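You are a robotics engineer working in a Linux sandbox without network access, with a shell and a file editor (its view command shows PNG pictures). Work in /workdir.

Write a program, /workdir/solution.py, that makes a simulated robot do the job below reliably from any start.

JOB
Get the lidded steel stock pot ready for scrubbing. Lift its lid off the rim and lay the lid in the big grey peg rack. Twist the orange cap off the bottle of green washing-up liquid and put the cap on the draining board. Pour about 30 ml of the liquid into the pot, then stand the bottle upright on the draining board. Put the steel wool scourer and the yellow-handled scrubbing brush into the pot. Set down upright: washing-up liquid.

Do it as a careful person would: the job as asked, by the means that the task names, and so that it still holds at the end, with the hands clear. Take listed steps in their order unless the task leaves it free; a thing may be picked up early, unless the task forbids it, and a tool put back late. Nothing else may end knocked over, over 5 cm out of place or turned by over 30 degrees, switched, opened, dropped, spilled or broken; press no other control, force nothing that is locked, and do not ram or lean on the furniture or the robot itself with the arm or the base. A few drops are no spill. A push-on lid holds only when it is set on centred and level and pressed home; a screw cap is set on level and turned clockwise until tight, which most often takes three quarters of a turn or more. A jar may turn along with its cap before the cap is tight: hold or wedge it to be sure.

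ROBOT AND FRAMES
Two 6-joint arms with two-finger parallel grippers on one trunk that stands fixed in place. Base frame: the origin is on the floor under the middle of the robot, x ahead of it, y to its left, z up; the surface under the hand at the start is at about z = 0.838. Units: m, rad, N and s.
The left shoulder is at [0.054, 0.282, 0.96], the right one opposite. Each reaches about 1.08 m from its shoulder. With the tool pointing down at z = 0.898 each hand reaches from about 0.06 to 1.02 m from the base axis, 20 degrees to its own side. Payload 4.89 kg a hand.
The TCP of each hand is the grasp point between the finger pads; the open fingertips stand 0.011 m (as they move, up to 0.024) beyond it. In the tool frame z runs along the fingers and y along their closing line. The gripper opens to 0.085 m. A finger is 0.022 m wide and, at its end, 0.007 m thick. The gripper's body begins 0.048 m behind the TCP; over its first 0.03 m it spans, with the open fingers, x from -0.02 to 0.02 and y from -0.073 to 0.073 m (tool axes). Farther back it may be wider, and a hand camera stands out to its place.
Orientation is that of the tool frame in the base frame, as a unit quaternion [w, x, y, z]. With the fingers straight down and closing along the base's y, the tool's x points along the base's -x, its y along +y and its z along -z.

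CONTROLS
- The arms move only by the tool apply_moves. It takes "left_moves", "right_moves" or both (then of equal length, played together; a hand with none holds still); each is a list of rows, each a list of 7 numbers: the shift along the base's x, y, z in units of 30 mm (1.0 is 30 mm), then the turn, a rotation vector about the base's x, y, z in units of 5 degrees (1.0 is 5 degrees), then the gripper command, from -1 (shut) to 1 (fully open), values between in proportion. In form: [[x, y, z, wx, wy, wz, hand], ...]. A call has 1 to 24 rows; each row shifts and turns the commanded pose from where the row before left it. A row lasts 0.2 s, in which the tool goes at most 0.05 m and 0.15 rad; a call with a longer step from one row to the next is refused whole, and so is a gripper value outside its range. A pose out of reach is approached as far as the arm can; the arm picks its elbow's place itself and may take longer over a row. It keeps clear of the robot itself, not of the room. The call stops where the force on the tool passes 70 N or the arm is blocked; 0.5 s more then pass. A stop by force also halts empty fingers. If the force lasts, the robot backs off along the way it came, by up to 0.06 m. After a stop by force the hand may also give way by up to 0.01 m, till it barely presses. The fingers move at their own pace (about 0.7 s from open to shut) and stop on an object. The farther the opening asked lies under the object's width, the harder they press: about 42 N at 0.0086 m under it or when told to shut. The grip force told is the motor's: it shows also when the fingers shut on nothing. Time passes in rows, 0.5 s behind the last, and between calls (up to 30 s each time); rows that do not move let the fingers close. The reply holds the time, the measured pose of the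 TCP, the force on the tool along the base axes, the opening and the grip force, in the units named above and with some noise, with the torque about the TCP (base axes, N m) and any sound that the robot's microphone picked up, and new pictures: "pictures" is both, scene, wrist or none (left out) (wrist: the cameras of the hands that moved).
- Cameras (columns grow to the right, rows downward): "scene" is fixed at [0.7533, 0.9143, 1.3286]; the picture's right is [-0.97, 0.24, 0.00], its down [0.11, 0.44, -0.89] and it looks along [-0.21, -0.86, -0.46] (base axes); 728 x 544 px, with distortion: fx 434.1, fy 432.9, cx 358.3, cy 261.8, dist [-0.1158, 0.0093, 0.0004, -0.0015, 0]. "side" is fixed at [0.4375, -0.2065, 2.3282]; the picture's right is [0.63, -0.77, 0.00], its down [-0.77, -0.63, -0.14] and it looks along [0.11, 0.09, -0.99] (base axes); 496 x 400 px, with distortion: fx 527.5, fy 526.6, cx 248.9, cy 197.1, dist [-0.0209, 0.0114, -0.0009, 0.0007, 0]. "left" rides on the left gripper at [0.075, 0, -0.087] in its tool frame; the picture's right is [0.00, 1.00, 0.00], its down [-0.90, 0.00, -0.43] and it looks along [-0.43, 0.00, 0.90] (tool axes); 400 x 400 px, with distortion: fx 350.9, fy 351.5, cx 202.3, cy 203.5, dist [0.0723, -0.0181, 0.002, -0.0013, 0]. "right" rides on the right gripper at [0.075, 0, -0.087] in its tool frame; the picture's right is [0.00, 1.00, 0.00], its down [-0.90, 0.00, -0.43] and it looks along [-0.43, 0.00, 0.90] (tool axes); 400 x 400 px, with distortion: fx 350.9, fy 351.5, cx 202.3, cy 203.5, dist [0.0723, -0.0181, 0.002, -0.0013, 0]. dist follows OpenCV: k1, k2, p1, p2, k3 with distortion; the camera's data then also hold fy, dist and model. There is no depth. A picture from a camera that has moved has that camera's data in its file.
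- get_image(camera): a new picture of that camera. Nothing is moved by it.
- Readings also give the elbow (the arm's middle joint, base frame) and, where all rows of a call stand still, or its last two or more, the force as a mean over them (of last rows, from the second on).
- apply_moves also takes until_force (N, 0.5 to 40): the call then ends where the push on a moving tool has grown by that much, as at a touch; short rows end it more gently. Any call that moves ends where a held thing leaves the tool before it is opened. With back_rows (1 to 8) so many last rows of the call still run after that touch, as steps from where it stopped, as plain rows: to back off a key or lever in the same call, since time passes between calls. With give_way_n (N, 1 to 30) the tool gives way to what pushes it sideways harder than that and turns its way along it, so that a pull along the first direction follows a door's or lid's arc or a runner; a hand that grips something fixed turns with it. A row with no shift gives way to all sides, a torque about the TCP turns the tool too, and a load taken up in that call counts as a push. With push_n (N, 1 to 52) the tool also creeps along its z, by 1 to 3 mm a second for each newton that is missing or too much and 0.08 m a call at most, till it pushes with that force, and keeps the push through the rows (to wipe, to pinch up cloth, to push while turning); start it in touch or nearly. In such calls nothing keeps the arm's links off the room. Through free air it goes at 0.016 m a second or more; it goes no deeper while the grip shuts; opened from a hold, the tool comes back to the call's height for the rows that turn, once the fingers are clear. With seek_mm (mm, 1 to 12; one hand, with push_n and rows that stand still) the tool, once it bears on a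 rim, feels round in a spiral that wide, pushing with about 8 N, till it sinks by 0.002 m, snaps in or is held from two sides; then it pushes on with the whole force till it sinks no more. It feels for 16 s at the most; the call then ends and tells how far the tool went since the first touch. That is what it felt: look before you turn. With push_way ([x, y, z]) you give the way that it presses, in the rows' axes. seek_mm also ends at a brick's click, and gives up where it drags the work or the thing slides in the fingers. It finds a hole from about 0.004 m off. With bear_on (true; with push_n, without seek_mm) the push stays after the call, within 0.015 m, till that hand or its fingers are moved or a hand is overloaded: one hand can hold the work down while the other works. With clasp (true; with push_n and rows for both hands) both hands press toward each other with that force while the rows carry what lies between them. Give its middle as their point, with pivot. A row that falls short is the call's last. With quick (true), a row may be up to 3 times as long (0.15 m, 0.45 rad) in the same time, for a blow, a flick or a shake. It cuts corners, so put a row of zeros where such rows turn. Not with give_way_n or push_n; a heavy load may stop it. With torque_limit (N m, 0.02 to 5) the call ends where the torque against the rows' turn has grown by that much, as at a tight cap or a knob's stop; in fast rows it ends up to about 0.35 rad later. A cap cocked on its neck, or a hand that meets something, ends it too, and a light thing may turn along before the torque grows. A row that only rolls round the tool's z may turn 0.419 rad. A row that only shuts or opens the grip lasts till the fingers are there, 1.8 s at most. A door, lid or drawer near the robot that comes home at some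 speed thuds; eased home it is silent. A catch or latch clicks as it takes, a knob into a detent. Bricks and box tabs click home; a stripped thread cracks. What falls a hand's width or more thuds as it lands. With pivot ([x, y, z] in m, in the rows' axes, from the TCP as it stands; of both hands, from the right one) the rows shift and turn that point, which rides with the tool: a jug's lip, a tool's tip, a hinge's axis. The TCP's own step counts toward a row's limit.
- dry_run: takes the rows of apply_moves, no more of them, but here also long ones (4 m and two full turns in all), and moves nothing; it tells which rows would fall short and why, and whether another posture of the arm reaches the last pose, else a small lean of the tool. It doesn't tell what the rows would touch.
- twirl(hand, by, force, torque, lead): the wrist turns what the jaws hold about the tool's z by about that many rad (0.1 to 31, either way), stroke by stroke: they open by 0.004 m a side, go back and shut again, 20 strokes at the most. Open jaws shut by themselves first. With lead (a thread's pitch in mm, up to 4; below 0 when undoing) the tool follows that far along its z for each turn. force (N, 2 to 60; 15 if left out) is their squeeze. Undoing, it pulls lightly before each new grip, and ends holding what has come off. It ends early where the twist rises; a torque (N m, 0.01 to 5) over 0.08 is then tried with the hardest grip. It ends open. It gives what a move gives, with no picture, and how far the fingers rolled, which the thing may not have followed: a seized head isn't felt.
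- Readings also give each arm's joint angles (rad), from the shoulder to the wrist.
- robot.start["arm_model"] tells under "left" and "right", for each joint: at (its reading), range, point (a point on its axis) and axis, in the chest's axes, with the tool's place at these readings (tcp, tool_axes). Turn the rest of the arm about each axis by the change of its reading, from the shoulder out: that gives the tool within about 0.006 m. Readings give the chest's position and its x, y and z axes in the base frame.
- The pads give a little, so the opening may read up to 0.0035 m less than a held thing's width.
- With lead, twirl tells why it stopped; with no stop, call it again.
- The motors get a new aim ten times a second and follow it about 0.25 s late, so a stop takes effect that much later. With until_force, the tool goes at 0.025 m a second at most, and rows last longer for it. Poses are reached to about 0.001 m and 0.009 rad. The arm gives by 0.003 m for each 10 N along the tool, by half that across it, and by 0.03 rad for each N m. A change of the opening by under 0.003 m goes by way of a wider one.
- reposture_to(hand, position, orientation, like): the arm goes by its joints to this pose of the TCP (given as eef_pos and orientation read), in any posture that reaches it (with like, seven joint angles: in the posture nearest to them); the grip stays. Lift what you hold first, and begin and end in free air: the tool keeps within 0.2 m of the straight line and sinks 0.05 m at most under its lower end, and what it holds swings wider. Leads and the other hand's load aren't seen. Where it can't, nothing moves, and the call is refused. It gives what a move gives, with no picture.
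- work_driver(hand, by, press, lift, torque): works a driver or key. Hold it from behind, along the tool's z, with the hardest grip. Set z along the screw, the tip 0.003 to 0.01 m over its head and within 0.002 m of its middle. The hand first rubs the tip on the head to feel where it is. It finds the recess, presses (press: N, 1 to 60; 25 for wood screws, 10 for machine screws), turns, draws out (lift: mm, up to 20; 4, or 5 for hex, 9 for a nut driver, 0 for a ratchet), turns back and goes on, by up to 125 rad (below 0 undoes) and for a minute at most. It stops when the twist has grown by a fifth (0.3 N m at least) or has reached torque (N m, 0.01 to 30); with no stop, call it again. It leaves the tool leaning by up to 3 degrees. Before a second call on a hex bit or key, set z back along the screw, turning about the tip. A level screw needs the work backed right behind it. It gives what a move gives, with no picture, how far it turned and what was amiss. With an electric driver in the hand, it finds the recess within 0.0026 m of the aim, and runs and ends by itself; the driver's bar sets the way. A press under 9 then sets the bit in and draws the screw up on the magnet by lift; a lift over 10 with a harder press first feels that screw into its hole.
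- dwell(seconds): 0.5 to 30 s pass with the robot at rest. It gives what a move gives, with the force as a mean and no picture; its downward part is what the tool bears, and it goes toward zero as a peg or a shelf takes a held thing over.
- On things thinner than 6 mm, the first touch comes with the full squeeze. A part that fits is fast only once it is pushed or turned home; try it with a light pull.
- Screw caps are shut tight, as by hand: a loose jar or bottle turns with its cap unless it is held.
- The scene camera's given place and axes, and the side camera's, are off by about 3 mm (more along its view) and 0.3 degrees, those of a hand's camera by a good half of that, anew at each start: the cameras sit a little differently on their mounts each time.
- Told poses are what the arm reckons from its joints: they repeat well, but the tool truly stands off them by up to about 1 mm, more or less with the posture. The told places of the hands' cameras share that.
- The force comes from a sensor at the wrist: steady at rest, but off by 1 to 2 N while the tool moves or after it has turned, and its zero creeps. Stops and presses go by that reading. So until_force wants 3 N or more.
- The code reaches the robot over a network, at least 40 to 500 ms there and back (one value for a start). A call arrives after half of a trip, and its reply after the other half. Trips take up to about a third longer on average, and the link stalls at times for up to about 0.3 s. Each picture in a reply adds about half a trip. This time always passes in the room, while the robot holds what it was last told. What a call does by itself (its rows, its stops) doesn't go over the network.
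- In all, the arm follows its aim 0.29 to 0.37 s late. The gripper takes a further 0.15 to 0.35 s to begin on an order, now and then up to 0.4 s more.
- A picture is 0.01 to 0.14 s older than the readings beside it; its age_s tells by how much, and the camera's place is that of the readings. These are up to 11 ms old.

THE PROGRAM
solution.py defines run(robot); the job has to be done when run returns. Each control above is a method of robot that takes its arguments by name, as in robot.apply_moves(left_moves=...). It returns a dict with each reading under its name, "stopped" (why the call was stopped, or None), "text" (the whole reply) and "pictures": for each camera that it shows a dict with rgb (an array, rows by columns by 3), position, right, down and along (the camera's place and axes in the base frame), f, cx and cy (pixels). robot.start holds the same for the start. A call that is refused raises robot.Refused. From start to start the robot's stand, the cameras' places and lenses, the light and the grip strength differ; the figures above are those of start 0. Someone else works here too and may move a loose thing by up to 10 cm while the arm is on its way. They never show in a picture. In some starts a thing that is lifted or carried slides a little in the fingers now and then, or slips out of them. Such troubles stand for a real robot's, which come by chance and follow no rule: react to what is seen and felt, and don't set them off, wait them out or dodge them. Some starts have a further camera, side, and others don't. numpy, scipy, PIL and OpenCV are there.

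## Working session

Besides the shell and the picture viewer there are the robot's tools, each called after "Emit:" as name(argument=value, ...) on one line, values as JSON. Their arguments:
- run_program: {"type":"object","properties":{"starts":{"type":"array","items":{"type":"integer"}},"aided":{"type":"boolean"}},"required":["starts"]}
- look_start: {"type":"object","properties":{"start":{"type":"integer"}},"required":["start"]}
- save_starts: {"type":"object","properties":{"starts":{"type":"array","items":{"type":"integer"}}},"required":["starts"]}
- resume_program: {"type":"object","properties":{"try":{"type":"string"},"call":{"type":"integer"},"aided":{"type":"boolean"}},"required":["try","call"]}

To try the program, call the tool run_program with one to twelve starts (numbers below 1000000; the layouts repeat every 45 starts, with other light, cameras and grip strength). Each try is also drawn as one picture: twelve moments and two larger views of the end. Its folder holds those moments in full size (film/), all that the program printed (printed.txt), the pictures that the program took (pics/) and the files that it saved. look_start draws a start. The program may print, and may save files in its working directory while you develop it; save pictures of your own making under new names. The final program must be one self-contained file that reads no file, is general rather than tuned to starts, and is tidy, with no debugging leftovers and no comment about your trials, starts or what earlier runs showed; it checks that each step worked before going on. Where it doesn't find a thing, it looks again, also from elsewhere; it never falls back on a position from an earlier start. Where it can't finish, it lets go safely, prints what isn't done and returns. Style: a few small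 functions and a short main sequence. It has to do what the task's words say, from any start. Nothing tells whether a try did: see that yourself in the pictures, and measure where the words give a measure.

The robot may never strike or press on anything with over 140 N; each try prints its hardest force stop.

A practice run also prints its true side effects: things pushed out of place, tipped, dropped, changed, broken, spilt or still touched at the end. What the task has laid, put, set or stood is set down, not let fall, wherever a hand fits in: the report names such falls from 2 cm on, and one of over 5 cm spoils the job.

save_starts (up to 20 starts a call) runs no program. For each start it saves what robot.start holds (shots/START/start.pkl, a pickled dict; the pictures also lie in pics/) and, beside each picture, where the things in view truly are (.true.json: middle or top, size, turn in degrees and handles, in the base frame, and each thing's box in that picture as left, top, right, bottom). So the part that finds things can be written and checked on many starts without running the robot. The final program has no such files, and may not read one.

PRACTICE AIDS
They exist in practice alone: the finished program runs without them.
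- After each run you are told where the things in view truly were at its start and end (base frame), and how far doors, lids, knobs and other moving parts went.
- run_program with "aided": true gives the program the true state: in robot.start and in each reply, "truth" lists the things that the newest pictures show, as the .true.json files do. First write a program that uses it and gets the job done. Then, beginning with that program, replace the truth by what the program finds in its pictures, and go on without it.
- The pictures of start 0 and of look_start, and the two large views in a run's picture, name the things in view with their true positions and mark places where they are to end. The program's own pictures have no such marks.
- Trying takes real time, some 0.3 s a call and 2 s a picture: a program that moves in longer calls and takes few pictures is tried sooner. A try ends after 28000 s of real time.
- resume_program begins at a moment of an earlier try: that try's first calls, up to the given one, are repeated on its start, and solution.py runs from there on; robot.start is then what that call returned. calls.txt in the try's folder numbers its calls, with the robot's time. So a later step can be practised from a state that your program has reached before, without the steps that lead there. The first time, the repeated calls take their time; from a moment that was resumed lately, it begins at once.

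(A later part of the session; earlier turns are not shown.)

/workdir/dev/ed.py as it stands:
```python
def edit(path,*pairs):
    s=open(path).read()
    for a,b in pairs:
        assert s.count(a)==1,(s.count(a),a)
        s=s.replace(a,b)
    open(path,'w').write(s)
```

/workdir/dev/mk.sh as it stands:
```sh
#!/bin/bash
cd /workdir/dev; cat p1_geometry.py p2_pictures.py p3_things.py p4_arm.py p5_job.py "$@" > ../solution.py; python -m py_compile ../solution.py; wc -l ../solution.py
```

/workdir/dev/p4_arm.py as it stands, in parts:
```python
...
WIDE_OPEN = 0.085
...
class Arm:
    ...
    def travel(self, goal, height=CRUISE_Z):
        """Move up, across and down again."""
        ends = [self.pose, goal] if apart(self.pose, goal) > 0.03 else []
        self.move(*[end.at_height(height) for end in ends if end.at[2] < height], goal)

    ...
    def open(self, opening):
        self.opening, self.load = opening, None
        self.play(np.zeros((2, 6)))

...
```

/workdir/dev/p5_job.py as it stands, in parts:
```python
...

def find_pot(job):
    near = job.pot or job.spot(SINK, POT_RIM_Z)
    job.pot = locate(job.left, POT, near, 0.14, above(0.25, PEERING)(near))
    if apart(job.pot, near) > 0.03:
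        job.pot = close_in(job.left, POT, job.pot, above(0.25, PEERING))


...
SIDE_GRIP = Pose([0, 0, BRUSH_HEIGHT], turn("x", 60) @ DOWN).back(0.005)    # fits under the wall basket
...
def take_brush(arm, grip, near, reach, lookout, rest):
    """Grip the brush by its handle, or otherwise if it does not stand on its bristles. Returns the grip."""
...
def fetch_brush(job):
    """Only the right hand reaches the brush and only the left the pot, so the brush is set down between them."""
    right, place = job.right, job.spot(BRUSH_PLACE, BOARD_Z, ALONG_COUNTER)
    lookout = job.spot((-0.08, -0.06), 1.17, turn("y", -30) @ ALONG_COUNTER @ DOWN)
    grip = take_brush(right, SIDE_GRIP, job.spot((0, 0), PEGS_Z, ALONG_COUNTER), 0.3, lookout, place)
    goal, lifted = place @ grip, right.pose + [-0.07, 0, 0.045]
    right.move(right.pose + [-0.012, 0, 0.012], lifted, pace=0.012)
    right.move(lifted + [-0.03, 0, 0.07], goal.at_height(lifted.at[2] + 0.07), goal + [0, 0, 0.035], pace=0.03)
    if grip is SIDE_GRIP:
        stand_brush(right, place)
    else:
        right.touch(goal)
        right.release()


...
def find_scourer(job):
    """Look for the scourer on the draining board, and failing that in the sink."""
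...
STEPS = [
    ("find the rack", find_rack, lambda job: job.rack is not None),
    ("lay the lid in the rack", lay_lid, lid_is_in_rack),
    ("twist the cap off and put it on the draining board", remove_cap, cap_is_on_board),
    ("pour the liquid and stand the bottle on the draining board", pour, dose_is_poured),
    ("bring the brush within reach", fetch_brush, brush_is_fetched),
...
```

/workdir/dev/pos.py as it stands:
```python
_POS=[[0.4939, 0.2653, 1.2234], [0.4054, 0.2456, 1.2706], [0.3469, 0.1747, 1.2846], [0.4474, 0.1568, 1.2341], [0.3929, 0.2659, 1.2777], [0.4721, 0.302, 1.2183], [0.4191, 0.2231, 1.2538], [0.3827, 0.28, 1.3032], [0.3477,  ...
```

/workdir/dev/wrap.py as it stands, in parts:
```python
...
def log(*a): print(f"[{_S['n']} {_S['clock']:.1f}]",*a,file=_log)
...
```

```bash
cd /workdir; for i in 5 6 7; do echo "## e$i"; cat dev/e$i.py | cut -c1-220; done; for r in 005 006 007; do echo "## $r"; grep -v '^ *TRUE\|^  *[a-z].*centre' runs/${r}_start0/printed.txt | cut -c1-170 | head -50; done
```

```text
## e5
def green(p,y0=150):
    a=p['rgb'].astype(int);g=(a[...,1]-np.maximum(a[...,0],a[...,2])>8);return int(g[y0:,190:300].sum())
def run(robot):
    b=B(robot);L,R='left','right'
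    S=rot('z',-90)@DOWN;H=rot('x',-70)@S
    m=H.T@np.array([0,-.006,.159])
    def at(mouth,t):
        Rr=rot('y',t)@H
        return np.array(mouth)-Rr@m,Rr
    M=[.61,.32,.95]
    for t in (90,92,94,96,98,100,103,106,110,115):
        t0=time.time()
        b.path(L,[at(M,t)],turn=.04,t=t);p=b.pic(R);print(green(p),time.time()-t0)
        if green(p)>30: break
    for k in range(5):
        b.dwell(L,.5);p=b.pic(R);print(green(p))
    b.pic('scene')
    b.path(L,[at([.61,.32,.97],72)],turn=.14);b.pic(R);b.dwell(L,1);b.pic(R);b.dwell(L,2);b.pic(R)
    b.path(L,[at([.61,.32,1.05],50),at([.61,.32,1.09],35)],step=.02,turn=.06);b.pic(R)
    b.path(R,[([.45,.0,1.12],S)])
    b.path(L,[at([.61,.32,1.1],15),at([.62,.2,1.12],0),at([.63,.01,1.101],0)],step=.02,turn=.06)
    b.by(L,[0,0,-.04],until_force=5);b.hand(L,.085)
    b.path(L,[([.63,.09,.93],H),([.63,.16,1.0],H)]);tr(robot.get_image(camera=L),'washing-up liquid')
    b.dwell(L,5);b.pic(L)
    b.path(L,[([.63,.25,1.05],S),([.6,.32,.95],rot('y',15)@DOWN)]);b.pic(L)
## e6
def green(p,y0=205):
    a=cv2.GaussianBlur(p['rgb'],(0,0),1).astype(int);g=(a[...,1]-np.maximum(a[...,0],a[...,2])>6);return int(g[y0:,120:300].sum())
def run(robot):
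    b=B(robot);L,R='left','right'
    S=rot('z',-90)@DOWN;H=rot('x',-70)@S
    m=H.T@np.array([0,-.006,.159])
    def at(mouth,t):
        Rr=rot('y',t)@H
        return np.array(mouth)-Rr@m,Rr
    M=[.61,.32,.95]
    tr(robot.get_image(camera=R),'washing-up liquid')
    for t in (89,90,91,92,92,93,93,94,94,95,95,96,97,98,100,102,104):
        t0=time.time()
        b.path(L,[at(M,t)],turn=.04,t=t);r=robot.get_image(camera=R);p=r['pictures'][R];print(green(p),time.time()-t0);tr(r,'washing-up liquid')
        if green(p)>2500: break
    b.path(L,[at([.61,.32,.97],72)],turn=.14);b.pic(R);b.dwell(L,2);print(green(b.pic(R)))
    b.path(L,[at([.61,.32,1.05],50)],step=.02,turn=.06)
    V=rot('y',-65)@DOWN
    b.path(R,[([.45,.0,1.1],S),([.42,.0,1.1],DOWN),([.47,.03,1.02],rot('z',45)@V)])
    b.path(L,[at([.61,.32,1.09],35),at([.61,.32,1.1],15),at([.62,.18,1.13],0)],step=.02,turn=.06)
    tr(robot.get_image(camera=R),'washing-up liquid')
    b.go(R,[.52,.08,1.02],rot('z',45)@V);b.pic(R)
    b.go(R,[.46,.18,1.02],V);tr(robot.get_image(camera=R),'washing-up liquid')
    b.go(R,[.44,.01,1.02],V)
    b.path(L,[at([.63,.01,1.111],0)],step=.02,turn=.06);tr(robot.get_image(camera=R),'washing-up liquid')
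    b.by(L,[0,0,-.04],until_force=5);b.hand(L,.085)
    b.path(L,[([.63,.09,.93],H),([.63,.16,1.0],H)]);tr(robot.get_image(camera=L),'washing-up liquid')
## e7
def run(robot):
    b=B(robot);L,R='left','right'
    S=rot('z',-90)@DOWN;H=rot('x',-70)@S
    SC,BR='steel wool scourer','scrubbing brush'
    b.path(R,[([.42,-.05,1.1],DOWN),([.5,-.36,1.15],DOWN)]);b.pic(R)
    T=rot('x',-8)@DOWN
    b.path(L,[([.65,.22,1.08],S),([.72,.18,1.08],DOWN),([.8,.1,1.05],T),([.8,.025,.97],T)]);b.pic(L)
    b.go(L,[.8,.018,.91],T);b.pic(L)
    b.go(L,[.8,.011,.866],T,until_force=5);tr(robot.get_image(camera=L),SC);b.pic('scene')
    b.hand(L,0);tr(robot.get_image(camera=L),SC)
    b.go(L,[.8,.025,.97],T);tr(robot.get_image(camera=L),SC)
    P=rot('x',-10)@rot('y',3)@DOWN
    b.path(L,[([.78,.2,.97],DOWN),([.62,.30,.92],DOWN),([.62,.30,.8],DOWN)]);b.pic(L)
    b.path(L,[([.62,.285,.68],P),([.62,.265,.62],P)],step=.015);b.pic(L)
    b.go(L,[.62,.262,.57],P,until_force=4);tr(robot.get_image(camera='scene'),SC,'stock pot')
    b.hand(L,.085);tr(robot.get_image(camera=L),SC,'stock pot')
    b.path(L,[([.62,.27,.62],P),([.62,.285,.68],P),([.62,.30,.8],DOWN),([.62,.35,1.05],DOWN)]);tr(robot.get_image(camera=L),SC,'stock pot')
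    G=rot('y',-60)@S;z=G[:,2];g=np.array([.76,-.405,1.0])-.005*z
    b.hand(R,.045)
    b.path(R,[([.58,-.38,1.12],S),(g-.12*z,G)]);b.pic(R)
    b.go(R,g-.05*z,G,until_force=5);b.pic(R)
    b.go(R,g,G,until_force=4);tr(robot.get_image(camera=R),BR);b.pic('scene')
    b.hand(R,0);tr(robot.get_image(camera=R),BR)
    b.go(R,g+[-.012,0,.012],G,until_force=6)
    b.go(R,g+[-.06,0,.03],G,step=.01);tr(robot.get_image(camera=R),BR)
    K=rot('z',-20)@G
    b.path(R,[([.6,-.38,1.12],G),([.5,-.2,1.14],G),([.51,.04,1.08],K),([.52,.045,.945],K)]);tr(robot.get_image(camera=R),BR)
    b.by(R,[0,0,-.05],until_force=4);b.pic('scene')
    b.hand(R,.045);tr(robot.get_image(camera=R),BR)
    b.by(R,-.08*K[:,2],step=.02);tr(robot.get_image(camera=R),BR)
    b.path(R,[([.4,-.2,1.2],S)])
    b.path(L,[([.52,.2,1.1],rot('z',-20)@S),([.525,.04,1.05],rot('z',-20)@S)]);r=robot.get_image(camera=L)
    t=[t for t in r['truth'] if t['name']==BR][0];g=np.array(t['handles'][0]);Q=rot('z',t['yaw']+90)@S
    b.hand(L,.06);b.go(L,g+[0,0,.05],Q);b.pic(L);b.go(L,g+[0,0,-.002],Q,until_force=4);b.hand(L,0);b.pic(L)
    b.by(L,[0,0,.05]);tr(robot.get_image(camera=L),BR)
    P=rot('x',3)@rot('y',2)@DOWN
    b.path(L,[([.53,.22,1.0],Q),([.6,.34,.97],DOWN),([.615,.34,.86],P)]);b.pic(L)
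    b.path(L,[([.618,.345,.68],P)],step=.015);b.pic(L)
    b.go(L,[.618,.352,.61],P,until_force=4);tr(robot.get_image(camera='scene'),BR,'stock pot')
    b.hand(L,.05);tr(robot.get_image(camera=L),BR,SC,'stock pot')
    b.path(L,[([.62,.34,.8],DOWN),([.6,.32,.95],rot('y',15)@DOWN)]);tr(robot.get_image(camera=L),BR,SC,'stock pot')
## 005
135.5 grip left [0.6301, 0.0179, 0.9455] F [0.1, 0.4, -0.1] M [-0.04, -0.02, -0.01] gap 0.0853 0.0  
136.5  left [0.6296, 0.0156, 0.9222] F [0.2, 0.2, 0.2] M [0.0, 0.0, -0.04] gap 0.0853 0.1  
138.8 grip left [0.6299, 0.0159, 0.9219] F [0.2, 0.5, 0.5] M [-0.02, 0.02, 0.04] gap 0.0533 41.8  
m [-0.1514  0.0001 -0.0491]
140.7  left [0.6302, 0.0154, 0.9516] F [-0.2, 0.2, -5.5] M [-0.09, -0.01, 0.02] gap 0.0533 42.1  
143.4 dwell left [0.6302, 0.0154, 0.9514] F [-0.2, 0.3, -5.2] M [-0.05, -0.01, 0.0] gap 0.0533 41.6  
152.4  left [0.4548, 0.3257, 0.9163] F [1.6, -2.9, -7.2] M [-0.28, 0.08, -0.3] gap 0.0533 41.9  
157.6  right [0.5999, 0.1885, 1.0005] F [-4.6, 2.1, -4.7] M [0.47, -0.28, -0.53] gap 0.0853 0.1  
158.5 78 left [0.4549, 0.3256, 0.9166] F [1.6, -2.9, -7.8] M [-0.38, 0.13, -0.32] gap 0.0533 41.2  
   T washing-up liquid [0.493, 0.319, 0.925] -90.0 78 {}
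160.2 81 left [0.4532, 0.3259, 0.9257] F [1.8, -2.8, -7.9] M [-0.4, 0.14, -0.34] gap 0.0533 41.3  
   T washing-up liquid [0.491, 0.32, 0.932] -90.0 81 {}
161.7 83 left [0.4519, 0.3253, 0.9302] F [1.6, -3.0, -8.1] M [-0.41, 0.17, -0.33] gap 0.0533 41.8  
   T washing-up liquid [0.49, 0.319, 0.935] -90.0 83 {}
164.7 dwell left [0.4518, 0.3253, 0.9301] F [1.7, -2.9, -7.9] M [-0.39, 0.15, -0.34] gap 0.0533 41.4  
165.9 84 left [0.4518, 0.3254, 0.9336] F [1.5, -2.9, -7.7] M [-0.38, 0.16, -0.29] gap 0.0533 41.8  
   T washing-up liquid [0.49, 0.32, 0.938] -90.0 84 {}
168.9 dwell left [0.4518, 0.3254, 0.9335] F [1.1, -3.0, -8.1] M [-0.43, 0.15, -0.26] gap 0.0533 41.7  
170.4 85 left [0.4512, 0.3257, 0.937] F [1.5, -3.1, -8.5] M [-0.47, 0.17, -0.33] gap 0.0533 42.4  
   T washing-up liquid [0.49, 0.32, 0.94] -90.0 85 {}
173.3 dwell left [0.4511, 0.3256, 0.937] F [1.5, -3.2, -8.3] M [-0.46, 0.18, -0.32] gap 0.0533 41.1  
174.8 86 left [0.4515, 0.3259, 0.9388] F [1.7, -3.1, -7.9] M [-0.42, 0.15, -0.34] gap 0.0533 41.8  
   T washing-up liquid [0.49, 0.32, 0.941] -90.0 86 {}
177.8 dwell left [0.4515, 0.326, 0.9388] F [1.7, -2.9, -7.7] M [-0.38, 0.15, -0.34] gap 0.0533 41.7  
179.1 87 left [0.4514, 0.3263, 0.942] F [1.7, -3.5, -8.1] M [-0.44, 0.17, -0.37] gap 0.0533 41.8  
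   T washing-up liquid [0.49, 0.32, 0.944] -90.0 87 {}
182.0 dwell left [0.4513, 0.3262, 0.942] F [1.8, -3.2, -7.8] M [-0.39, 0.16, -0.36] gap 0.0533 41.5  
183.3 88 left [0.45, 0.3253, 0.9444] F [1.7, -3.6, -7.8] M [-0.39, 0.14, -0.37] gap 0.0533 41.4  
   T washing-up liquid [0.489, 0.319, 0.946] -90.0 88 {}
186.3 dwell left [0.4501, 0.3253, 0.9443] F [1.7, -3.3, -7.8] M [-0.39, 0.14, -0.34] gap 0.0533 41.4  
   T washing-up liquid [0.489, 0.319, 0.946] -90.0 88 {}
   T stock pot [0.604, 0.317, 0.65] 0.0 3 {}
   T stock pot None 0.0 None {'top': [0.609, 0.319, 0.559]}
188.0  left [0.4547, 0.3253, 0.917] F [1.5, -2.9, -7.4] M [-0.31, 0.14, -0.3] gap 0.0533 41.7  
190.7 dwell left [0.4547, 0.3253, 0.9171] F [1.4, -2.4, -7.3] M [-0.29, 0.14, -0.26] gap 0.0533 41.6  
193.5  right [0.45, -0.0007, 1.1196] F [-2.3, 3.7, -1.5] M [-0.48, -0.23, -0.01] gap 0.0853 0.0  
202.7  left [0.6287, 0.0156, 0.9421] F [0.1, 0.7, -4.9] M [-0.03, 0.01, -0.03] gap 0.0533 41.9  
205.3 dwell left [0.629, 0.0159, 0.9424] F [0.0, 0.3, -5.2] M [-0.05, 0.01, 0.0] gap 0.0533 42.1  
207.3  left [0.6295, 0.0162, 0.9218] F [-0.1, -0.4, -3.6] M [0.18, -0.01, 0.03] gap 0.0533 42.1 stopped in row 2 (left hand): the force on the tool changed by as much as 
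209.1 grip left [0.6295, 0.0162, 0.9218] F [0.1, 0.0, 0.5] M [0.06, 0.0, -0.01] gap 0.085 0.2  
210.9  left [0.6295, 0.1602, 1.0] F [-0.1, -0.4, -0.6] M [-0.03, -0.03, 0.0] gap 0.085 0.0  
   T washing-up liquid [0.63, 0.01, 0.96] -90.0 0 {}
217.7  left [0.5999, 0.3196, 0.9506] F [-3.6, -3.7, 3.2] M [0.51, -0.6, -0.1] gap 0.085 0.1  
## 006
184.4 90 left [0.4511, 0.326, 0.9503] F [1.8, -3.4, -7.6] M [-0.38, 0.14, -0.38] gap 0.0533 40.9  
432 6.455798864364624
185.9 dwell left [0.4512, 0.326, 0.9502] F [1.7, -3.5, -7.6] M [-0.39, 0.13, -0.37] gap 0.0533 40.8  
439
187.4 dwell left [0.4512, 0.326, 0.9502] F [1.8, -3.4, -7.7] M [-0.4, 0.13, -0.37] gap 0.0533 41.1  
459
188.8 dwell left [0.4512, 0.326, 0.9502] F [1.7, -3.3, -7.8] M [-0.4, 0.14, -0.36] gap 0.0533 41.3  
436
190.3 dwell left [0.4512, 0.326, 0.9502] F [1.8, -3.3, -8.0] M [-0.43, 0.16, -0.37] gap 0.0533 41.2  
411
191.8 dwell left [0.4512, 0.326, 0.9502] F [1.8, -3.3, -7.8] M [-0.41, 0.15, -0.36] gap 0.0533 40.9  
428
193.7  left [0.4583, 0.3255, 0.9215] F [1.1, -2.6, -7.0] M [-0.27, 0.04, -0.25] gap 0.0533 41.1  
195.7 dwell left [0.4583, 0.3256, 0.9215] F [1.4, -2.3, -7.5] M [-0.34, 0.07, -0.25] gap 0.0533 40.4  
198.7 dwell left [0.4583, 0.3256, 0.9215] F [1.4, -2.4, -7.5] M [-0.33, 0.07, -0.26] gap 0.0533 40.6  
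202.1  left [0.5187, 0.3267, 0.9591] F [0.5, -1.1, -6.5] M [-0.18, -0.01, -0.08] gap 0.0533 40.7  
204.8  right [0.4502, 0.0, 1.1195] F [-2.0, 3.6, -1.8] M [-0.5, -0.21, -0.01] gap 0.0853 0.1  
210.2  left [0.6296, 0.0166, 0.942] F [-0.3, 0.6, -4.9] M [-0.03, 0.0, 0.04] gap 0.0533 41.4  
211.8  left [0.63, 0.016, 0.9308] F [0.4, -0.2, -4.3] M [-0.05, -0.03, -0.03] gap 0.0533 41.2 stopped in row 2 (left hand): the force on the tool changed by as much as wa
213.6 grip left [0.63, 0.016, 0.9308] F [0.3, -0.1, 0.0] M [-0.01, 0.01, -0.04] gap 0.0853 0.0  
215.4  left [0.629, 0.1605, 0.9999] F [0.1, -0.2, -0.3] M [-0.03, 0.0, -0.02] gap 0.0853 0.0  
   T washing-up liquid [0.63, 0.013, 0.96] -95.0 0 {}
221.3 dwell left [0.6291, 0.1603, 1.0001] F [0.0, -0.4, -0.3] M [-0.03, -0.01, -0.02] gap 0.0853 0.0  
228.2  left [0.6016, 0.3206, 0.9504] F [-3.4, -3.8, 2.8] M [0.51, -0.55, -0.12] gap 0.0853 0.0  
## 007
   T washing-up liquid [0.484, 0.319, 0.946] -91.0 88 {}
184.7 89 left [0.4512, 0.3261, 0.9472] F [1.8, -3.2, -8.1] M [-0.43, 0.16, -0.36] gap 0.0533 40.9  
535 5.794074535369873
   T washing-up liquid [0.485, 0.321, 0.948] -91.0 89 {}
186.3 90 left [0.4502, 0.3264, 0.9509] F [1.5, -3.0, -7.7] M [-0.4, 0.15, -0.31] gap 0.0533 40.8  
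533 6.969686508178711
   T washing-up liquid [0.484, 0.321, 0.951] -91.0 90 {}
187.6 91 left [0.4511, 0.3252, 0.952] F [1.4, -3.1, -7.9] M [-0.42, 0.15, -0.31] gap 0.0533 41.1  
535 6.476118087768555
   T washing-up liquid [0.485, 0.32, 0.951] -91.0 91 {}
188.9 92 left [0.4518, 0.3262, 0.9555] F [1.6, -3.3, -7.9] M [-0.42, 0.15, -0.34] gap 0.0533 41.3  
516 5.658867835998535
   T washing-up liquid [0.485, 0.321, 0.954] -91.0 92 {}
190.1 92 left [0.4507, 0.3265, 0.9558] F [2.0, -3.4, -8.0] M [-0.45, 0.23, -0.37] gap 0.0533 40.5  
977 30.011014223098755
   T washing-up liquid [0.484, 0.321, 0.954] -91.0 93 {}
191.4 93 left [0.4516, 0.3254, 0.9582] F [1.1, -2.8, -7.4] M [-0.43, 0.2, -0.24] gap 0.0533 40.8  
3687 69.09435963630676
   T washing-up liquid [0.485, 0.32, 0.957] -91.0 93 {}
193.1  left [0.4583, 0.326, 0.9214] F [1.3, -2.6, -6.3] M [-0.27, 0.05, -0.26] gap 0.0533 41.0  
196.1 dwell left [0.4582, 0.326, 0.9215] F [1.4, -2.5, -6.4] M [-0.28, 0.05, -0.28] gap 0.0533 40.7  
8800
198.5  left [0.4882, 0.3264, 0.9475] F [0.9, -1.6, -6.2] M [-0.24, 0.01, -0.17] gap 0.0533 40.7  
207.0  right [0.4707, 0.0302, 1.0196] F [1.1, -3.9, 0.9] M [0.11, 0.16, 0.43] gap 0.0853 0.0  
211.6  left [0.6203, 0.1858, 0.9712] F [-0.4, 0.8, -4.3] M [-0.08, -0.02, 0.05] gap 0.0533 41.0  
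   T washing-up liquid [0.62, 0.182, 1.001] -94.0 0 {}
213.1  right [0.5204, 0.0794, 1.0198] F [0.3, -4.6, 0.7] M [0.16, 0.1, 0.44] gap 0.0853 0.0  
215.6  right [0.4603, 0.1806, 1.02] F [1.3, -2.1, 1.4] M [0.06, 0.28, 0.27] gap 0.0853 0.0  
   T washing-up liquid [0.62, 0.182, 1.001] -94.0 0 {}
217.6  right [0.4391, 0.0098, 1.0194] F [1.5, -1.4, 1.5] M [0.03, 0.32, 0.17] gap 0.0853 0.1  
220.2  left [0.6297, 0.0168, 0.9513] F [-0.4, 0.5, -4.4] M [-0.07, -0.02, 0.03] gap 0.0533 41.0  
   T washing-up liquid [0.629, 0.013, 0.981] -95.0 0 {}
222.5  left [0.6301, 0.0167, 0.9309] F [-0.1, -0.2, -2.6] M [0.06, 0.01, 0.0] gap 0.0533 41.0 stopped in row 2 (left hand): the force on the tool changed by as much as wa
224.3 grip left [0.6301, 0.0167, 0.9308] F [0.0, -0.3, -0.1] M [0.02, 0.0, 0.0] gap 0.0853 0.1  
226.1  left [0.6295, 0.1601, 0.9992] F [0.2, -0.5, -0.9] M [-0.1, -0.01, -0.03] gap 0.0853 0.0  
   T washing-up liquid [0.63, 0.014, 0.96] -95.0 0 {}
```

```bash
cd /workdir/dev; python - <<'E'
from ed import edit
edit('p5_job.py',
('''    grip = take_brush(right, SIDE_GRIP,''','''    job.left.travel(job.left.home)
    grip = take_brush(right, SIDE_GRIP,'''),
('''    find_pot(job)
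    scourer = find_scourer(job)
''','''    left.open(WIDE_OPEN)
    find_pot(job)
    scourer = find_scourer(job)
'''))
E
cat > cal.py <<'E'
_CAL={0:[(98,1.857),(98,1.5)],3:[(98,1.5),(98,1.857)],4:[(95,1.6),(95,2.2)],5:[(95,2.2),(95,1.6)],6:[(104,1.857),(104,1.7)],9:[(98,1.4),(98,1.3),(98,2.2)],8:[(98,1.7)],13:[(98,1.7)],12:[(98,1.7)],1:[(98,1.7)]}
_tip=tip;_dose=dose_is_poured;_todo=[]
def tip(arm,mouth,ml):
    global POURING_TILT,TIPPING_S
    POURING_TILT,TIPPING_S=_todo.pop(0);log('TIP',POURING_TILT,TIPPING_S,'real',round(time.time()-_S['t0']))
    _tip(arm,mouth,0);arm.robot.get_image(camera='scene');log('tipped real',round(time.time()-_S['t0']))
def _done(job):
    _dose(job);log('POURED',job.poured,'real',round(time.time()-_S['t0']))
    if not _todo: find_pot(job)
    return not _todo
_run2=run
def run(robot):
    n=[i for i in range(20) if np.allclose(_POS[i],robot.start['left_eef_pos'],atol=2e-3)][0]
    _todo[:]=_CAL[n];STEPS[3]=(*STEPS[3][:2],_done)
    if len(_todo)>1: del STEPS[4:]
    _run2(robot)
E
./mk.sh wrap.py pos.py cal.py
```

```text
845 ../solution.py
```

Emit:
run_program(starts=[0,3,4,5,6,9,8,13,12,1], aided=true)

```text
start 0: the program ran to its end; ended at 245 s after 127 calls; force stops 0; side effects: none; picture: runs/014_start0/film.png
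truly, at the start (base frame, m): stock pot lid middle [0.596, 0.313, 0.768], turned -90.0 degrees; grey peg rack top [0.634, -0.316, 0.852], turned -90.0 degrees; washing-up liquid middle [0.63, 0.01, 0.96], turned -90.0 degrees; stock pot middle [0.604, 0.317, 0.65], turned 0.0 degrees; draining board top [0.64, -0.25, 0.84], turned -90.0 degrees; steel wool scourer middle [0.8, 0.01, 0.854], turned 0.0 degrees; scrubbing brush middle [0.76, -0.417, 0.967], turned -90.0 degrees; lid middle [0.63, 0.01, 1.071], turned -90.0 degrees
truly, at the end (base frame, m): stock pot lid middle [0.609, -0.206, 0.955], turned -90.0 degrees; grey peg rack top [0.634, -0.316, 0.852], turned -90.0 degrees; washing-up liquid middle [0.634, 0.005, 0.96], turned -95.0 degrees; stock pot middle [0.604, 0.317, 0.65], turned 0.0 degrees; draining board top [0.64, -0.25, 0.84], turned -90.0 degrees; steel wool scourer middle [0.8, 0.01, 0.854], turned 0.0 degrees; stock pot top [0.609, 0.319, 0.559], turned 0.0 degrees; scrubbing brush middle [0.76, -0.417, 0.967], turned -90.0 degrees; lid middle [0.493, 0.007, 0.853], turned 76.0 degrees; swing spout middle [0.927, 0.408, 1.15], turned to 0.0 degrees (shut 0.0, open 125.0); soap button middle [0.966, 0.406, 1.203], slid to -0.0 (shut 0.0, open 0.012); spout tap lever middle [0.978, 0.509, 1.037], turned to 0.0 degrees (shut 0.0, open 100.0); cold tap lever middle [0.967, 0.517, 0.91], turned to 100.0 degrees (shut 0.0, open 100.0); worn yellow sponge middle [0.982, 0.126, 0.862]
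truly, parts that move: swing spout turns from 0 (shut) to 125 (open) degrees: 0 at the start, 0 to 0 on the way, 0 at the end; soap button slides from 0 (shut) to 12 (open) mm: -0 at the start, -0 to -0 on the way, -0 at the end; spout tap lever turns from 0 (shut) to 100 (open) degrees: 0 at the start, 0 to 0 on the way, 0 at the end; cold tap lever turns from 0 (shut) to 100 (open) degrees: 100 at the start, 100 to 100 on the way, 100 at the end; sink lamp switch turns from -5 (shut) to 5 (open) degrees: 5 at the start, 5 to 5 on the way, 5 at the end
The bottle's level shows 20 ml poured.
The bottle's level shows 30 ml poured.
The pot is ready for scrubbing.

start 3: the program ran to its end; ended at 292 s after 127 calls; force stops 0; side effects: none; picture: runs/014_start3/film.png
truly, at the start (base frame, m): stock pot lid middle [0.596, 0.313, 0.768], turned -90.0 degrees; grey peg rack top [0.634, -0.316, 0.852], turned -90.0 degrees; washing-up liquid middle [0.63, 0.01, 0.96], turned -90.0 degrees; stock pot middle [0.604, 0.317, 0.65], turned 0.0 degrees; draining board top [0.64, -0.25, 0.84], turned -90.0 degrees; steel wool scourer middle [0.8, 0.01, 0.854], turned 0.0 degrees; scrubbing brush middle [0.76, -0.417, 0.967], turned -90.0 degrees; lid middle [0.63, 0.01, 1.071], turned -90.0 degrees
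truly, at the end (base frame, m): stock pot lid middle [0.607, -0.21, 0.955], turned -90.0 degrees; grey peg rack top [0.634, -0.316, 0.852], turned -90.0 degrees; washing-up liquid middle [0.629, 0.009, 0.96], turned -85.0 degrees; stock pot middle [0.604, 0.317, 0.65], turned 0.0 degrees; draining board top [0.64, -0.25, 0.84], turned -90.0 degrees; steel wool scourer middle [0.8, 0.01, 0.854], turned 0.0 degrees; stock pot top [0.609, 0.319, 0.559], turned 0.0 degrees; scrubbing brush middle [0.76, -0.417, 0.967], turned -90.0 degrees; lid middle [0.489, 0.008, 0.853], turned 101.0 degrees; swing spout middle [0.927, 0.408, 1.15], turned to 0.0 degrees (shut 0.0, open 125.0); spout tap lever middle [0.978, 0.509, 1.037], turned to 0.0 degrees (shut 0.0, open 100.0); cold tap lever middle [0.967, 0.517, 0.91], turned to 100.0 degrees (shut 0.0, open 100.0); soap button middle [0.966, 0.406, 1.203], slid to -0.0 (shut 0.0, open 0.012)
truly, parts that move: swing spout turns from 0 (shut) to 125 (open) degrees: 0 at the start, 0 to 0 on the way, 0 at the end; dishwasher drain key slides from 0 (shut) to 2 (open) mm: -0 at the start, -0 to -0 on the way, -0 at the end; dishwasher cycle key slides from 0 (shut) to 2 (open) mm: -0 at the start, -0 to -0 on the way, -0 at the end; soap button slides from 0 (shut) to 12 (open) mm: -0 at the start, -0 to -0 on the way, -0 at the end; spout tap lever turns from 0 (shut) to 100 (open) degrees: 0 at the start, 0 to 0 on the way, 0 at the end; cold tap lever turns from 0 (shut) to 100 (open) degrees: 100 at the start, 100 to 100 on the way, 100 at the end; dishwasher power key slides from 0 (shut) to 2 (open) mm: -0 at the start, -0 to -0 on the way, -0 at the end; sink lamp switch turns from -5 (shut) to 5 (open) degrees: 5 at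 the start, 5 to 5 on the way, 5 at the end
The bottle's level shows 11 ml poured.
The bottle's level shows 31 ml poured.
The pot is ready for scrubbing.

start 4: the program ran to its end; ended at 237 s after 126 calls; force stops 0; side effects: none; picture: runs/014_start4/film.png
truly, at the start (base frame, m): stock pot lid middle [0.596, 0.413, 0.768], turned -90.0 degrees; grey peg rack top [0.634, -0.216, 0.852], turned -90.0 degrees; washing-up liquid middle [0.63, 0.11, 0.96], turned -90.0 degrees; stock pot middle [0.604, 0.417, 0.65], turned 0.0 degrees; draining board top [0.64, -0.15, 0.84], turned -90.0 degrees; steel wool scourer middle [0.8, 0.11, 0.854], turned 0.0 degrees; scrubbing brush middle [0.76, -0.317, 0.967], turned -90.0 degrees; lid middle [0.63, 0.11, 1.071], turned -90.0 degrees
truly, at the end (base frame, m): stock pot lid middle [0.614, -0.115, 0.955], turned -90.0 degrees; grey peg rack top [0.634, -0.216, 0.852], turned -90.0 degrees; washing-up liquid middle [0.635, 0.11, 0.96], turned -94.0 degrees; stock pot middle [0.604, 0.417, 0.65], turned 0.0 degrees; draining board top [0.64, -0.15, 0.84], turned -90.0 degrees; steel wool scourer middle [0.8, 0.11, 0.854], turned 0.0 degrees; stock pot top [0.609, 0.419, 0.559], turned 0.0 degrees; scrubbing brush middle [0.76, -0.317, 0.967], turned -90.0 degrees; lid middle [0.493, 0.104, 0.853], turned 77.0 degrees; swing spout middle [0.927, 0.508, 1.15], turned to 0.0 degrees (shut 0.0, open 125.0); spout tap lever middle [0.978, 0.609, 1.037], turned to 0.0 degrees (shut 0.0, open 100.0); cold tap lever middle [0.967, 0.617, 0.91], turned to 100.0 degrees (shut 0.0, open 100.0); soap button middle [0.966, 0.506, 1.203], slid to -0.0 (shut 0.0, open 0.012); worn yellow sponge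 middle [0.982, 0.226, 0.862]
truly, parts that move: swing spout turns from 0 (shut) to 125 (open) degrees: 0 at the start, 0 to 0 on the way, 0 at the end; soap button slides from 0 (shut) to 12 (open) mm: -0 at the start, -0 to -0 on the way, -0 at the end; spout tap lever turns from 0 (shut) to 100 (open) degrees: 0 at the start, 0 to 0 on the way, 0 at the end; cold tap lever turns from 0 (shut) to 100 (open) degrees: 100 at the start, 100 to 100 on the way, 100 at the end; sink lamp switch turns from -5 (shut) to 5 (open) degrees: 5 at the start, 5 to 5 on the way, 5 at the end
The bottle's level shows 12 ml poured.
The bottle's level shows 47 ml poured.
The pot is ready for scrubbing.

start 5: the program ran to its end; ended at 267 s after 126 calls; force stops 0; side effects: none; picture: runs/014_start5/film.png
truly, at the start (base frame, m): stock pot lid middle [0.596, 0.363, 0.768], turned -90.0 degrees; grey peg rack top [0.634, -0.266, 0.852], turned -90.0 degrees; washing-up liquid middle [0.63, 0.06, 0.96], turned -90.0 degrees; stock pot middle [0.604, 0.367, 0.65], turned 0.0 degrees; draining board top [0.64, -0.2, 0.84], turned -90.0 degrees; steel wool scourer middle [0.8, 0.06, 0.854], turned 0.0 degrees; scrubbing brush middle [0.76, -0.367, 0.967], turned -90.0 degrees; lid middle [0.63, 0.06, 1.071], turned -90.0 degrees
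truly, at the end (base frame, m): stock pot lid middle [0.609, -0.155, 0.955], turned -90.0 degrees; grey peg rack top [0.634, -0.266, 0.852], turned -90.0 degrees; washing-up liquid middle [0.63, 0.065, 0.96], turned -94.0 degrees; stock pot middle [0.604, 0.367, 0.65], turned 0.0 degrees; draining board top [0.64, -0.2, 0.84], turned -90.0 degrees; steel wool scourer middle [0.8, 0.06, 0.854], turned 0.0 degrees; stock pot top [0.609, 0.369, 0.559], turned 0.0 degrees; scrubbing brush middle [0.76, -0.367, 0.967], turned -90.0 degrees; lid middle [0.492, 0.056, 0.853], turned 90.0 degrees; swing spout middle [0.927, 0.458, 1.15], turned to 0.0 degrees (shut 0.0, open 125.0); spout tap lever middle [0.978, 0.559, 1.037], turned to 0.0 degrees (shut 0.0, open 100.0); cold tap lever middle [0.967, 0.567, 0.91], turned to 100.0 degrees (shut 0.0, open 100.0); soap button middle [0.966, 0.456, 1.203], slid to -0.0 (shut 0.0, open 0.012); worn yellow sponge middle [0.982, 0.176, 0.862]
truly, parts that move: swing spout turns from 0 (shut) to 125 (open) degrees: 0 at the start, 0 to 0 on the way, 0 at the end; soap button slides from 0 (shut) to 12 (open) mm: -0 at the start, -0 to -0 on the way, -0 at the end; spout tap lever turns from 0 (shut) to 100 (open) degrees: 0 at the start, 0 to 0 on the way, 0 at the end; cold tap lever turns from 0 (shut) to 100 (open) degrees: 100 at the start, 100 to 100 on the way, 100 at the end; sink lamp switch turns from -5 (shut) to 5 (open) degrees: 5 at the start, 5 to 5 on the way, 5 at the end
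The bottle's level shows 30 ml poured.
The bottle's level shows 42 ml poured.
The pot is ready for scrubbing.

start 6: the program ran to its end; ended at 236 s after 127 calls; force stops 0; side effects: none; picture: runs/014_start6/film.png
truly, at the start (base frame, m): stock pot lid middle [0.596, 0.313, 0.768], turned -90.0 degrees; grey peg rack top [0.634, -0.316, 0.852], turned -90.0 degrees; washing-up liquid middle [0.63, 0.01, 0.96], turned -90.0 degrees; stock pot middle [0.604, 0.317, 0.65], turned 0.0 degrees; draining board top [0.64, -0.25, 0.84], turned -90.0 degrees; steel wool scourer middle [0.8, 0.01, 0.854], turned 0.0 degrees; scrubbing brush middle [0.76, -0.417, 0.967], turned -90.0 degrees; lid middle [0.63, 0.01, 1.071], turned -90.0 degrees
truly, at the end (base frame, m): stock pot lid middle [0.607, -0.212, 0.955], turned -90.0 degrees; washing-up liquid middle [0.633, 0.006, 0.96], turned -89.0 degrees; stock pot middle [0.604, 0.317, 0.65], turned 0.0 degrees; draining board top [0.64, -0.25, 0.84], turned -90.0 degrees; steel wool scourer middle [0.8, 0.01, 0.854], turned 0.0 degrees; stock pot top [0.609, 0.319, 0.559], turned 0.0 degrees; scrubbing brush middle [0.76, -0.417, 0.967], turned -90.0 degrees; lid middle [0.493, 0.008, 0.853], turned 89.0 degrees; swing spout middle [0.927, 0.408, 1.15], turned to 0.0 degrees (shut 0.0, open 125.0); spout tap lever middle [0.978, 0.509, 1.037], turned to 0.0 degrees (shut 0.0, open 100.0); cold tap lever middle [0.967, 0.517, 0.91], turned to 100.0 degrees (shut 0.0, open 100.0); soap button middle [0.966, 0.406, 1.203], slid to -0.0 (shut 0.0, open 0.012); worn yellow sponge middle [0.982, 0.126, 0.862]
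truly, parts that move: swing spout turns from 0 (shut) to 125 (open) degrees: 0 at the start, 0 to 0 on the way, 0 at the end; soap button slides from 0 (shut) to 12 (open) mm: -0 at the start, -0 to -0 on the way, -0 at the end; spout tap lever turns from 0 (shut) to 100 (open) degrees: 0 at the start, 0 to 0 on the way, 0 at the end; cold tap lever turns from 0 (shut) to 100 (open) degrees: 100 at the start, 100 to 100 on the way, 100 at the end; sink lamp switch turns from -5 (shut) to 5 (open) degrees: 5 at the start, 5 to 5 on the way, 5 at the end
The bottle's level shows 21 ml poured.
The bottle's level shows 37 ml poured.
The pot is ready for scrubbing.

start 9: the program ran to its end; ended at 280 s after 158 calls; force stops 0; side effects: none; picture: runs/014_start9/film.png
truly, at the start (base frame, m): stock pot lid middle [0.596, 0.313, 0.768], turned -90.0 degrees; grey peg rack top [0.634, -0.316, 0.852], turned -90.0 degrees; washing-up liquid middle [0.63, 0.01, 0.96], turned -90.0 degrees; stock pot middle [0.604, 0.317, 0.65], turned 0.0 degrees; draining board top [0.64, -0.25, 0.84], turned -90.0 degrees; steel wool scourer middle [0.8, 0.01, 0.854], turned 0.0 degrees; scrubbing brush middle [0.76, -0.417, 0.967], turned -90.0 degrees; lid middle [0.63, 0.01, 1.071], turned -90.0 degrees
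truly, at the end (base frame, m): stock pot lid middle [0.609, -0.212, 0.955], turned -90.0 degrees; grey peg rack top [0.634, -0.316, 0.852], turned -90.0 degrees; washing-up liquid middle [0.633, 0.01, 0.96], turned -85.0 degrees; stock pot middle [0.604, 0.317, 0.65], turned 0.0 degrees; draining board top [0.64, -0.25, 0.84], turned -90.0 degrees; steel wool scourer middle [0.8, 0.01, 0.854], turned 0.0 degrees; stock pot top [0.609, 0.32, 0.559], turned 0.0 degrees; scrubbing brush middle [0.76, -0.417, 0.967], turned -90.0 degrees; lid middle [0.492, 0.006, 0.853], turned 91.0 degrees; swing spout middle [0.927, 0.408, 1.15], turned to 0.0 degrees (shut 0.0, open 125.0); spout tap lever middle [0.978, 0.509, 1.037], turned to 0.0 degrees (shut 0.0, open 100.0); cold tap lever middle [0.967, 0.517, 0.91], turned to 100.0 degrees (shut 0.0, open 100.0); soap button middle [0.966, 0.406, 1.203], slid to -0.0 (shut 0.0, open 0.012); worn yellow sponge middle [0.982, 0.126, 0.862]
truly, parts that move: swing spout turns from 0 (shut) to 125 (open) degrees: 0 at the start, 0 to 0 on the way, 0 at the end; soap button slides from 0 (shut) to 12 (open) mm: -0 at the start, -0 to -0 on the way, -0 at the end; spout tap lever turns from 0 (shut) to 100 (open) degrees: 0 at the start, 0 to 0 on the way, 0 at the end; cold tap lever turns from 0 (shut) to 100 (open) degrees: 100 at the start, 100 to 100 on the way, 100 at the end; sink lamp switch turns from -5 (shut) to 5 (open) degrees: 5 at the start, 5 to 5 on the way, 5 at the end
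The bottle's level shows 9 ml poured.
The bottle's level shows 14 ml poured.
The bottle's level shows 43 ml poured.
The pot is ready for scrubbing.

start 8: the program ran to its end; ended at 338 s after 182 calls; force stops 0; side effects: none; picture: runs/014_start8/film.png
truly, at the start (base frame, m): stock pot lid middle [0.596, 0.363, 0.768], turned -90.0 degrees; grey peg rack top [0.634, -0.266, 0.852], turned -90.0 degrees; washing-up liquid middle [0.63, 0.06, 0.96], turned -90.0 degrees; stock pot middle [0.604, 0.367, 0.65], turned 0.0 degrees; draining board top [0.64, -0.2, 0.84], turned -90.0 degrees; steel wool scourer middle [0.8, 0.06, 0.854], turned 0.0 degrees; scrubbing brush middle [0.76, -0.367, 0.967], turned -90.0 degrees; lid middle [0.63, 0.06, 1.071], turned -90.0 degrees; grey peg rack middle [0.634, -0.266, 0.891], turned -90.0 degrees
truly, at the end (base frame, m): stock pot lid middle [0.606, -0.165, 0.955], turned -90.0 degrees; grey peg rack top [0.634, -0.266, 0.852], turned -90.0 degrees; washing-up liquid middle [0.626, 0.052, 0.96], turned -91.0 degrees; stock pot middle [0.604, 0.367, 0.65], turned 0.0 degrees; draining board top [0.64, -0.2, 0.84], turned -90.0 degrees; steel wool scourer middle [0.567, 0.305, 0.57], turned -19.0 degrees; stock pot top [0.609, 0.369, 0.559], turned 0.0 degrees; scrubbing brush middle [0.616, 0.4, 0.603], turned -1.0 degrees; lid middle [0.487, 0.053, 0.853], turned 90.0 degrees; swing spout middle [0.927, 0.458, 1.15], turned to 0.0 degrees (shut 0.0, open 125.0); spout tap lever middle [0.978, 0.559, 1.037], turned to 0.0 degrees (shut 0.0, open 100.0); cold tap lever middle [0.967, 0.567, 0.91], turned to 100.0 degrees (shut 0.0, open 100.0); soap button middle [0.966, 0.456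, 1.203], slid to -0.0 (shut 0.0, open 0.012); worn yellow sponge middle [0.982, 0.176, 0.862]
truly, parts that move: swing spout turns from 0 (shut) to 125 (open) degrees: 0 at the start, 0 to 0 on the way, 0 at the end; soap button slides from 0 (shut) to 12 (open) mm: -0 at the start, -0 to -0 on the way, -0 at the end; spout tap lever turns from 0 (shut) to 100 (open) degrees: 0 at the start, 0 to 0 on the way, 0 at the end; cold tap lever turns from 0 (shut) to 100 (open) degrees: 100 at the start, 100 to 100 on the way, 100 at the end; sink lamp switch turns from -5 (shut) to 5 (open) degrees: 5 at the start, 5 to 5 on the way, 5 at the end
The bottle's level shows 17 ml poured.
The pot is ready for scrubbing.

start 13: the program ran to its end; ended at 335 s after 179 calls; force stops 0; side effects: none; picture: runs/014_start13/film.png
truly, at the start (base frame, m): stock pot lid middle [0.596, 0.413, 0.768], turned -90.0 degrees; grey peg rack top [0.634, -0.216, 0.852], turned -90.0 degrees; washing-up liquid middle [0.63, 0.11, 0.96], turned -90.0 degrees; stock pot middle [0.604, 0.417, 0.65], turned 0.0 degrees; draining board top [0.64, -0.15, 0.84], turned -90.0 degrees; steel wool scourer middle [0.8, 0.11, 0.854], turned 0.0 degrees; scrubbing brush middle [0.76, -0.317, 0.967], turned -90.0 degrees; lid middle [0.63, 0.11, 1.071], turned -90.0 degrees; grey peg rack middle [0.634, -0.216, 0.891], turned -90.0 degrees
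truly, at the end (base frame, m): stock pot lid middle [0.61, -0.111, 0.955], turned -90.0 degrees; grey peg rack top [0.634, -0.216, 0.852], turned -90.0 degrees; washing-up liquid middle [0.634, 0.11, 0.96], turned -92.0 degrees; stock pot middle [0.604, 0.417, 0.65], turned 0.0 degrees; draining board top [0.64, -0.15, 0.84], turned -90.0 degrees; steel wool scourer middle [0.594, 0.362, 0.571], turned 13.0 degrees; stock pot top [0.609, 0.419, 0.559], turned 0.0 degrees; scrubbing brush middle [0.617, 0.448, 0.603], turned -1.0 degrees; lid middle [0.494, 0.109, 0.853], turned 88.0 degrees; swing spout middle [0.927, 0.508, 1.15], turned to 0.0 degrees (shut 0.0, open 125.0); spout tap lever middle [0.978, 0.609, 1.037], turned to 0.0 degrees (shut 0.0, open 100.0); soap button middle [0.966, 0.506, 1.203], slid to -0.0 (shut 0.0, open 0.012); cold tap lever middle [0.967, 0.617, 0.91], turned to 100.0 degrees (shut 0.0, open 100.0)
truly, parts that move: swing spout turns from 0 (shut) to 125 (open) degrees: 0 at the start, 0 to 0 on the way, 0 at the end; soap button slides from 0 (shut) to 12 (open) mm: -0 at the start, -0 to -0 on the way, -0 at the end; spout tap lever turns from 0 (shut) to 100 (open) degrees: 0 at the start, 0 to 0 on the way, 0 at the end; cold tap lever turns from 0 (shut) to 100 (open) degrees: 100 at the start, 100 to 100 on the way, 100 at the end; sink lamp switch turns from -5 (shut) to 5 (open) degrees: 5 at the start, 5 to 5 on the way, 5 at the end; dishwasher start key slides from 0 (shut) to 2 (open) mm: -0 at the start, -0 to -0 on the way, -0 at the end
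The bottle's level shows 17 ml poured.
The pot is ready for scrubbing.

start 12: the program ran to its end; ended at 552 s after 302 calls; force stops 1, the hardest at 70 N; side effects: none; picture: runs/014_start12/film.png
truly, at the start (base frame, m): stock pot lid middle [0.596, 0.313, 0.768], turned -90.0 degrees; grey peg rack top [0.634, -0.316, 0.852], turned -90.0 degrees; washing-up liquid middle [0.63, 0.01, 0.96], turned -90.0 degrees; stock pot middle [0.604, 0.317, 0.65], turned 0.0 degrees; draining board top [0.64, -0.25, 0.84], turned -90.0 degrees; steel wool scourer middle [0.8, 0.01, 0.854], turned 0.0 degrees; scrubbing brush middle [0.76, -0.417, 0.967], turned -90.0 degrees; lid middle [0.63, 0.01, 1.071], turned -90.0 degrees
truly, at the end (base frame, m): stock pot lid middle [0.61, -0.209, 0.955], turned -90.0 degrees; washing-up liquid middle [0.633, 0.01, 0.96], turned -95.0 degrees; stock pot middle [0.574, 0.282, 0.648], turned 9.0 degrees; draining board top [0.64, -0.25, 0.84], turned -90.0 degrees; steel wool scourer middle [0.569, 0.219, 0.57], turned 30.0 degrees; stock pot top [0.578, 0.284, 0.558], turned 9.0 degrees; scrubbing brush middle [0.594, 0.315, 0.601], turned 0.0 degrees; lid middle [0.491, 0.01, 0.853], turned 90.0 degrees; swing spout middle [0.927, 0.408, 1.15], turned to 0.0 degrees (shut 0.0, open 125.0)
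truly, parts that move: swing spout turns from 0 (shut) to 125 (open) degrees: 0 at the start, 0 to 0 on the way, 0 at the end; soap button slides from 0 (shut) to 12 (open) mm: -0 at the start, -0 to -0 on the way, -0 at the end; spout tap lever turns from 0 (shut) to 100 (open) degrees: 0 at the start, 0 to 0 on the way, 0 at the end; cold tap lever turns from 0 (shut) to 100 (open) degrees: 100 at the start, 100 to 100 on the way, 100 at the end; sink lamp switch turns from -5 (shut) to 5 (open) degrees: 5 at the start, 5 to 5 on the way, 5 at the end; soap dispenser lid turns from 0 (shut) to 80 (open) degrees: -0 at the start, -0 to -0 on the way, -0 at the end
Trouble: the bottle has slid in the fingers
The bottle's level shows 0 ml poured.
Trouble: the bottle has slid in the fingers
The bottle's level shows 0 ml poured.
The bottle's level shows 17 ml poured.
Trouble: the scourer is not to be seen
Trouble: the left hand fell short: stopped in row 2 (left hand): the force on the tool changed by as much as was asked; the commanded pose now lies on the row's line, as far along as the tool got
The pot is ready for scrubbing.

start 1: the program ran to its end; ended at 408 s after 184 calls; force stops 0; side effects: none; picture: runs/014_start1/film.png
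truly, at the start (base frame, m): stock pot lid middle [0.596, 0.413, 0.768], turned -90.0 degrees; grey peg rack top [0.634, -0.216, 0.852], turned -90.0 degrees; washing-up liquid middle [0.63, 0.11, 0.96], turned -90.0 degrees; stock pot middle [0.604, 0.417, 0.65], turned 0.0 degrees; draining board top [0.64, -0.15, 0.84], turned -90.0 degrees; steel wool scourer middle [0.8, 0.11, 0.854], turned 0.0 degrees; scrubbing brush middle [0.76, -0.317, 0.967], turned -90.0 degrees; lid middle [0.63, 0.11, 1.071], turned -90.0 degrees; grey peg rack middle [0.634, -0.216, 0.891], turned -90.0 degrees
truly, at the end (base frame, m): stock pot lid middle [0.607, -0.112, 0.955], turned -90.0 degrees; grey peg rack top [0.634, -0.216, 0.852], turned -90.0 degrees; washing-up liquid middle [0.629, 0.108, 0.96], turned -95.0 degrees; stock pot middle [0.604, 0.417, 0.65], turned 0.0 degrees; draining board top [0.64, -0.15, 0.84], turned -90.0 degrees; steel wool scourer middle [0.6, 0.357, 0.572], turned -9.0 degrees; stock pot top [0.609, 0.419, 0.559], turned 0.0 degrees; scrubbing brush middle [0.617, 0.447, 0.603], turned 0.0 degrees; lid middle [0.488, 0.106, 0.853], turned 80.0 degrees; swing spout middle [0.927, 0.508, 1.15], turned to 0.0 degrees (shut 0.0, open 125.0); spout tap lever middle [0.978, 0.609, 1.037], turned to 0.0 degrees (shut 0.0, open 100.0); soap button middle [0.966, 0.506, 1.203], slid to -0.0 (shut 0.0, open 0.012); cold tap lever middle [0.967, 0.617, 0.91], turned to 100.0 degrees (shut 0.0, open 100.0)
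truly, parts that move: swing spout turns from 0 (shut) to 125 (open) degrees: 0 at the start, 0 to 0 on the way, 0 at the end; soap button slides from 0 (shut) to 12 (open) mm: -0 at the start, -0 to -0 on the way, -0 at the end; spout tap lever turns from 0 (shut) to 100 (open) degrees: 0 at the start, 0 to 0 on the way, 0 at the end; cold tap lever turns from 0 (shut) to 100 (open) degrees: 100 at the start, 100 to 100 on the way, 100 at the end; sink lamp switch turns from -5 (shut) to 5 (open) degrees: 5 at the start, 5 to 5 on the way, 5 at the end
The bottle's level shows 17 ml poured.
The pot is ready for scrubbing.
```

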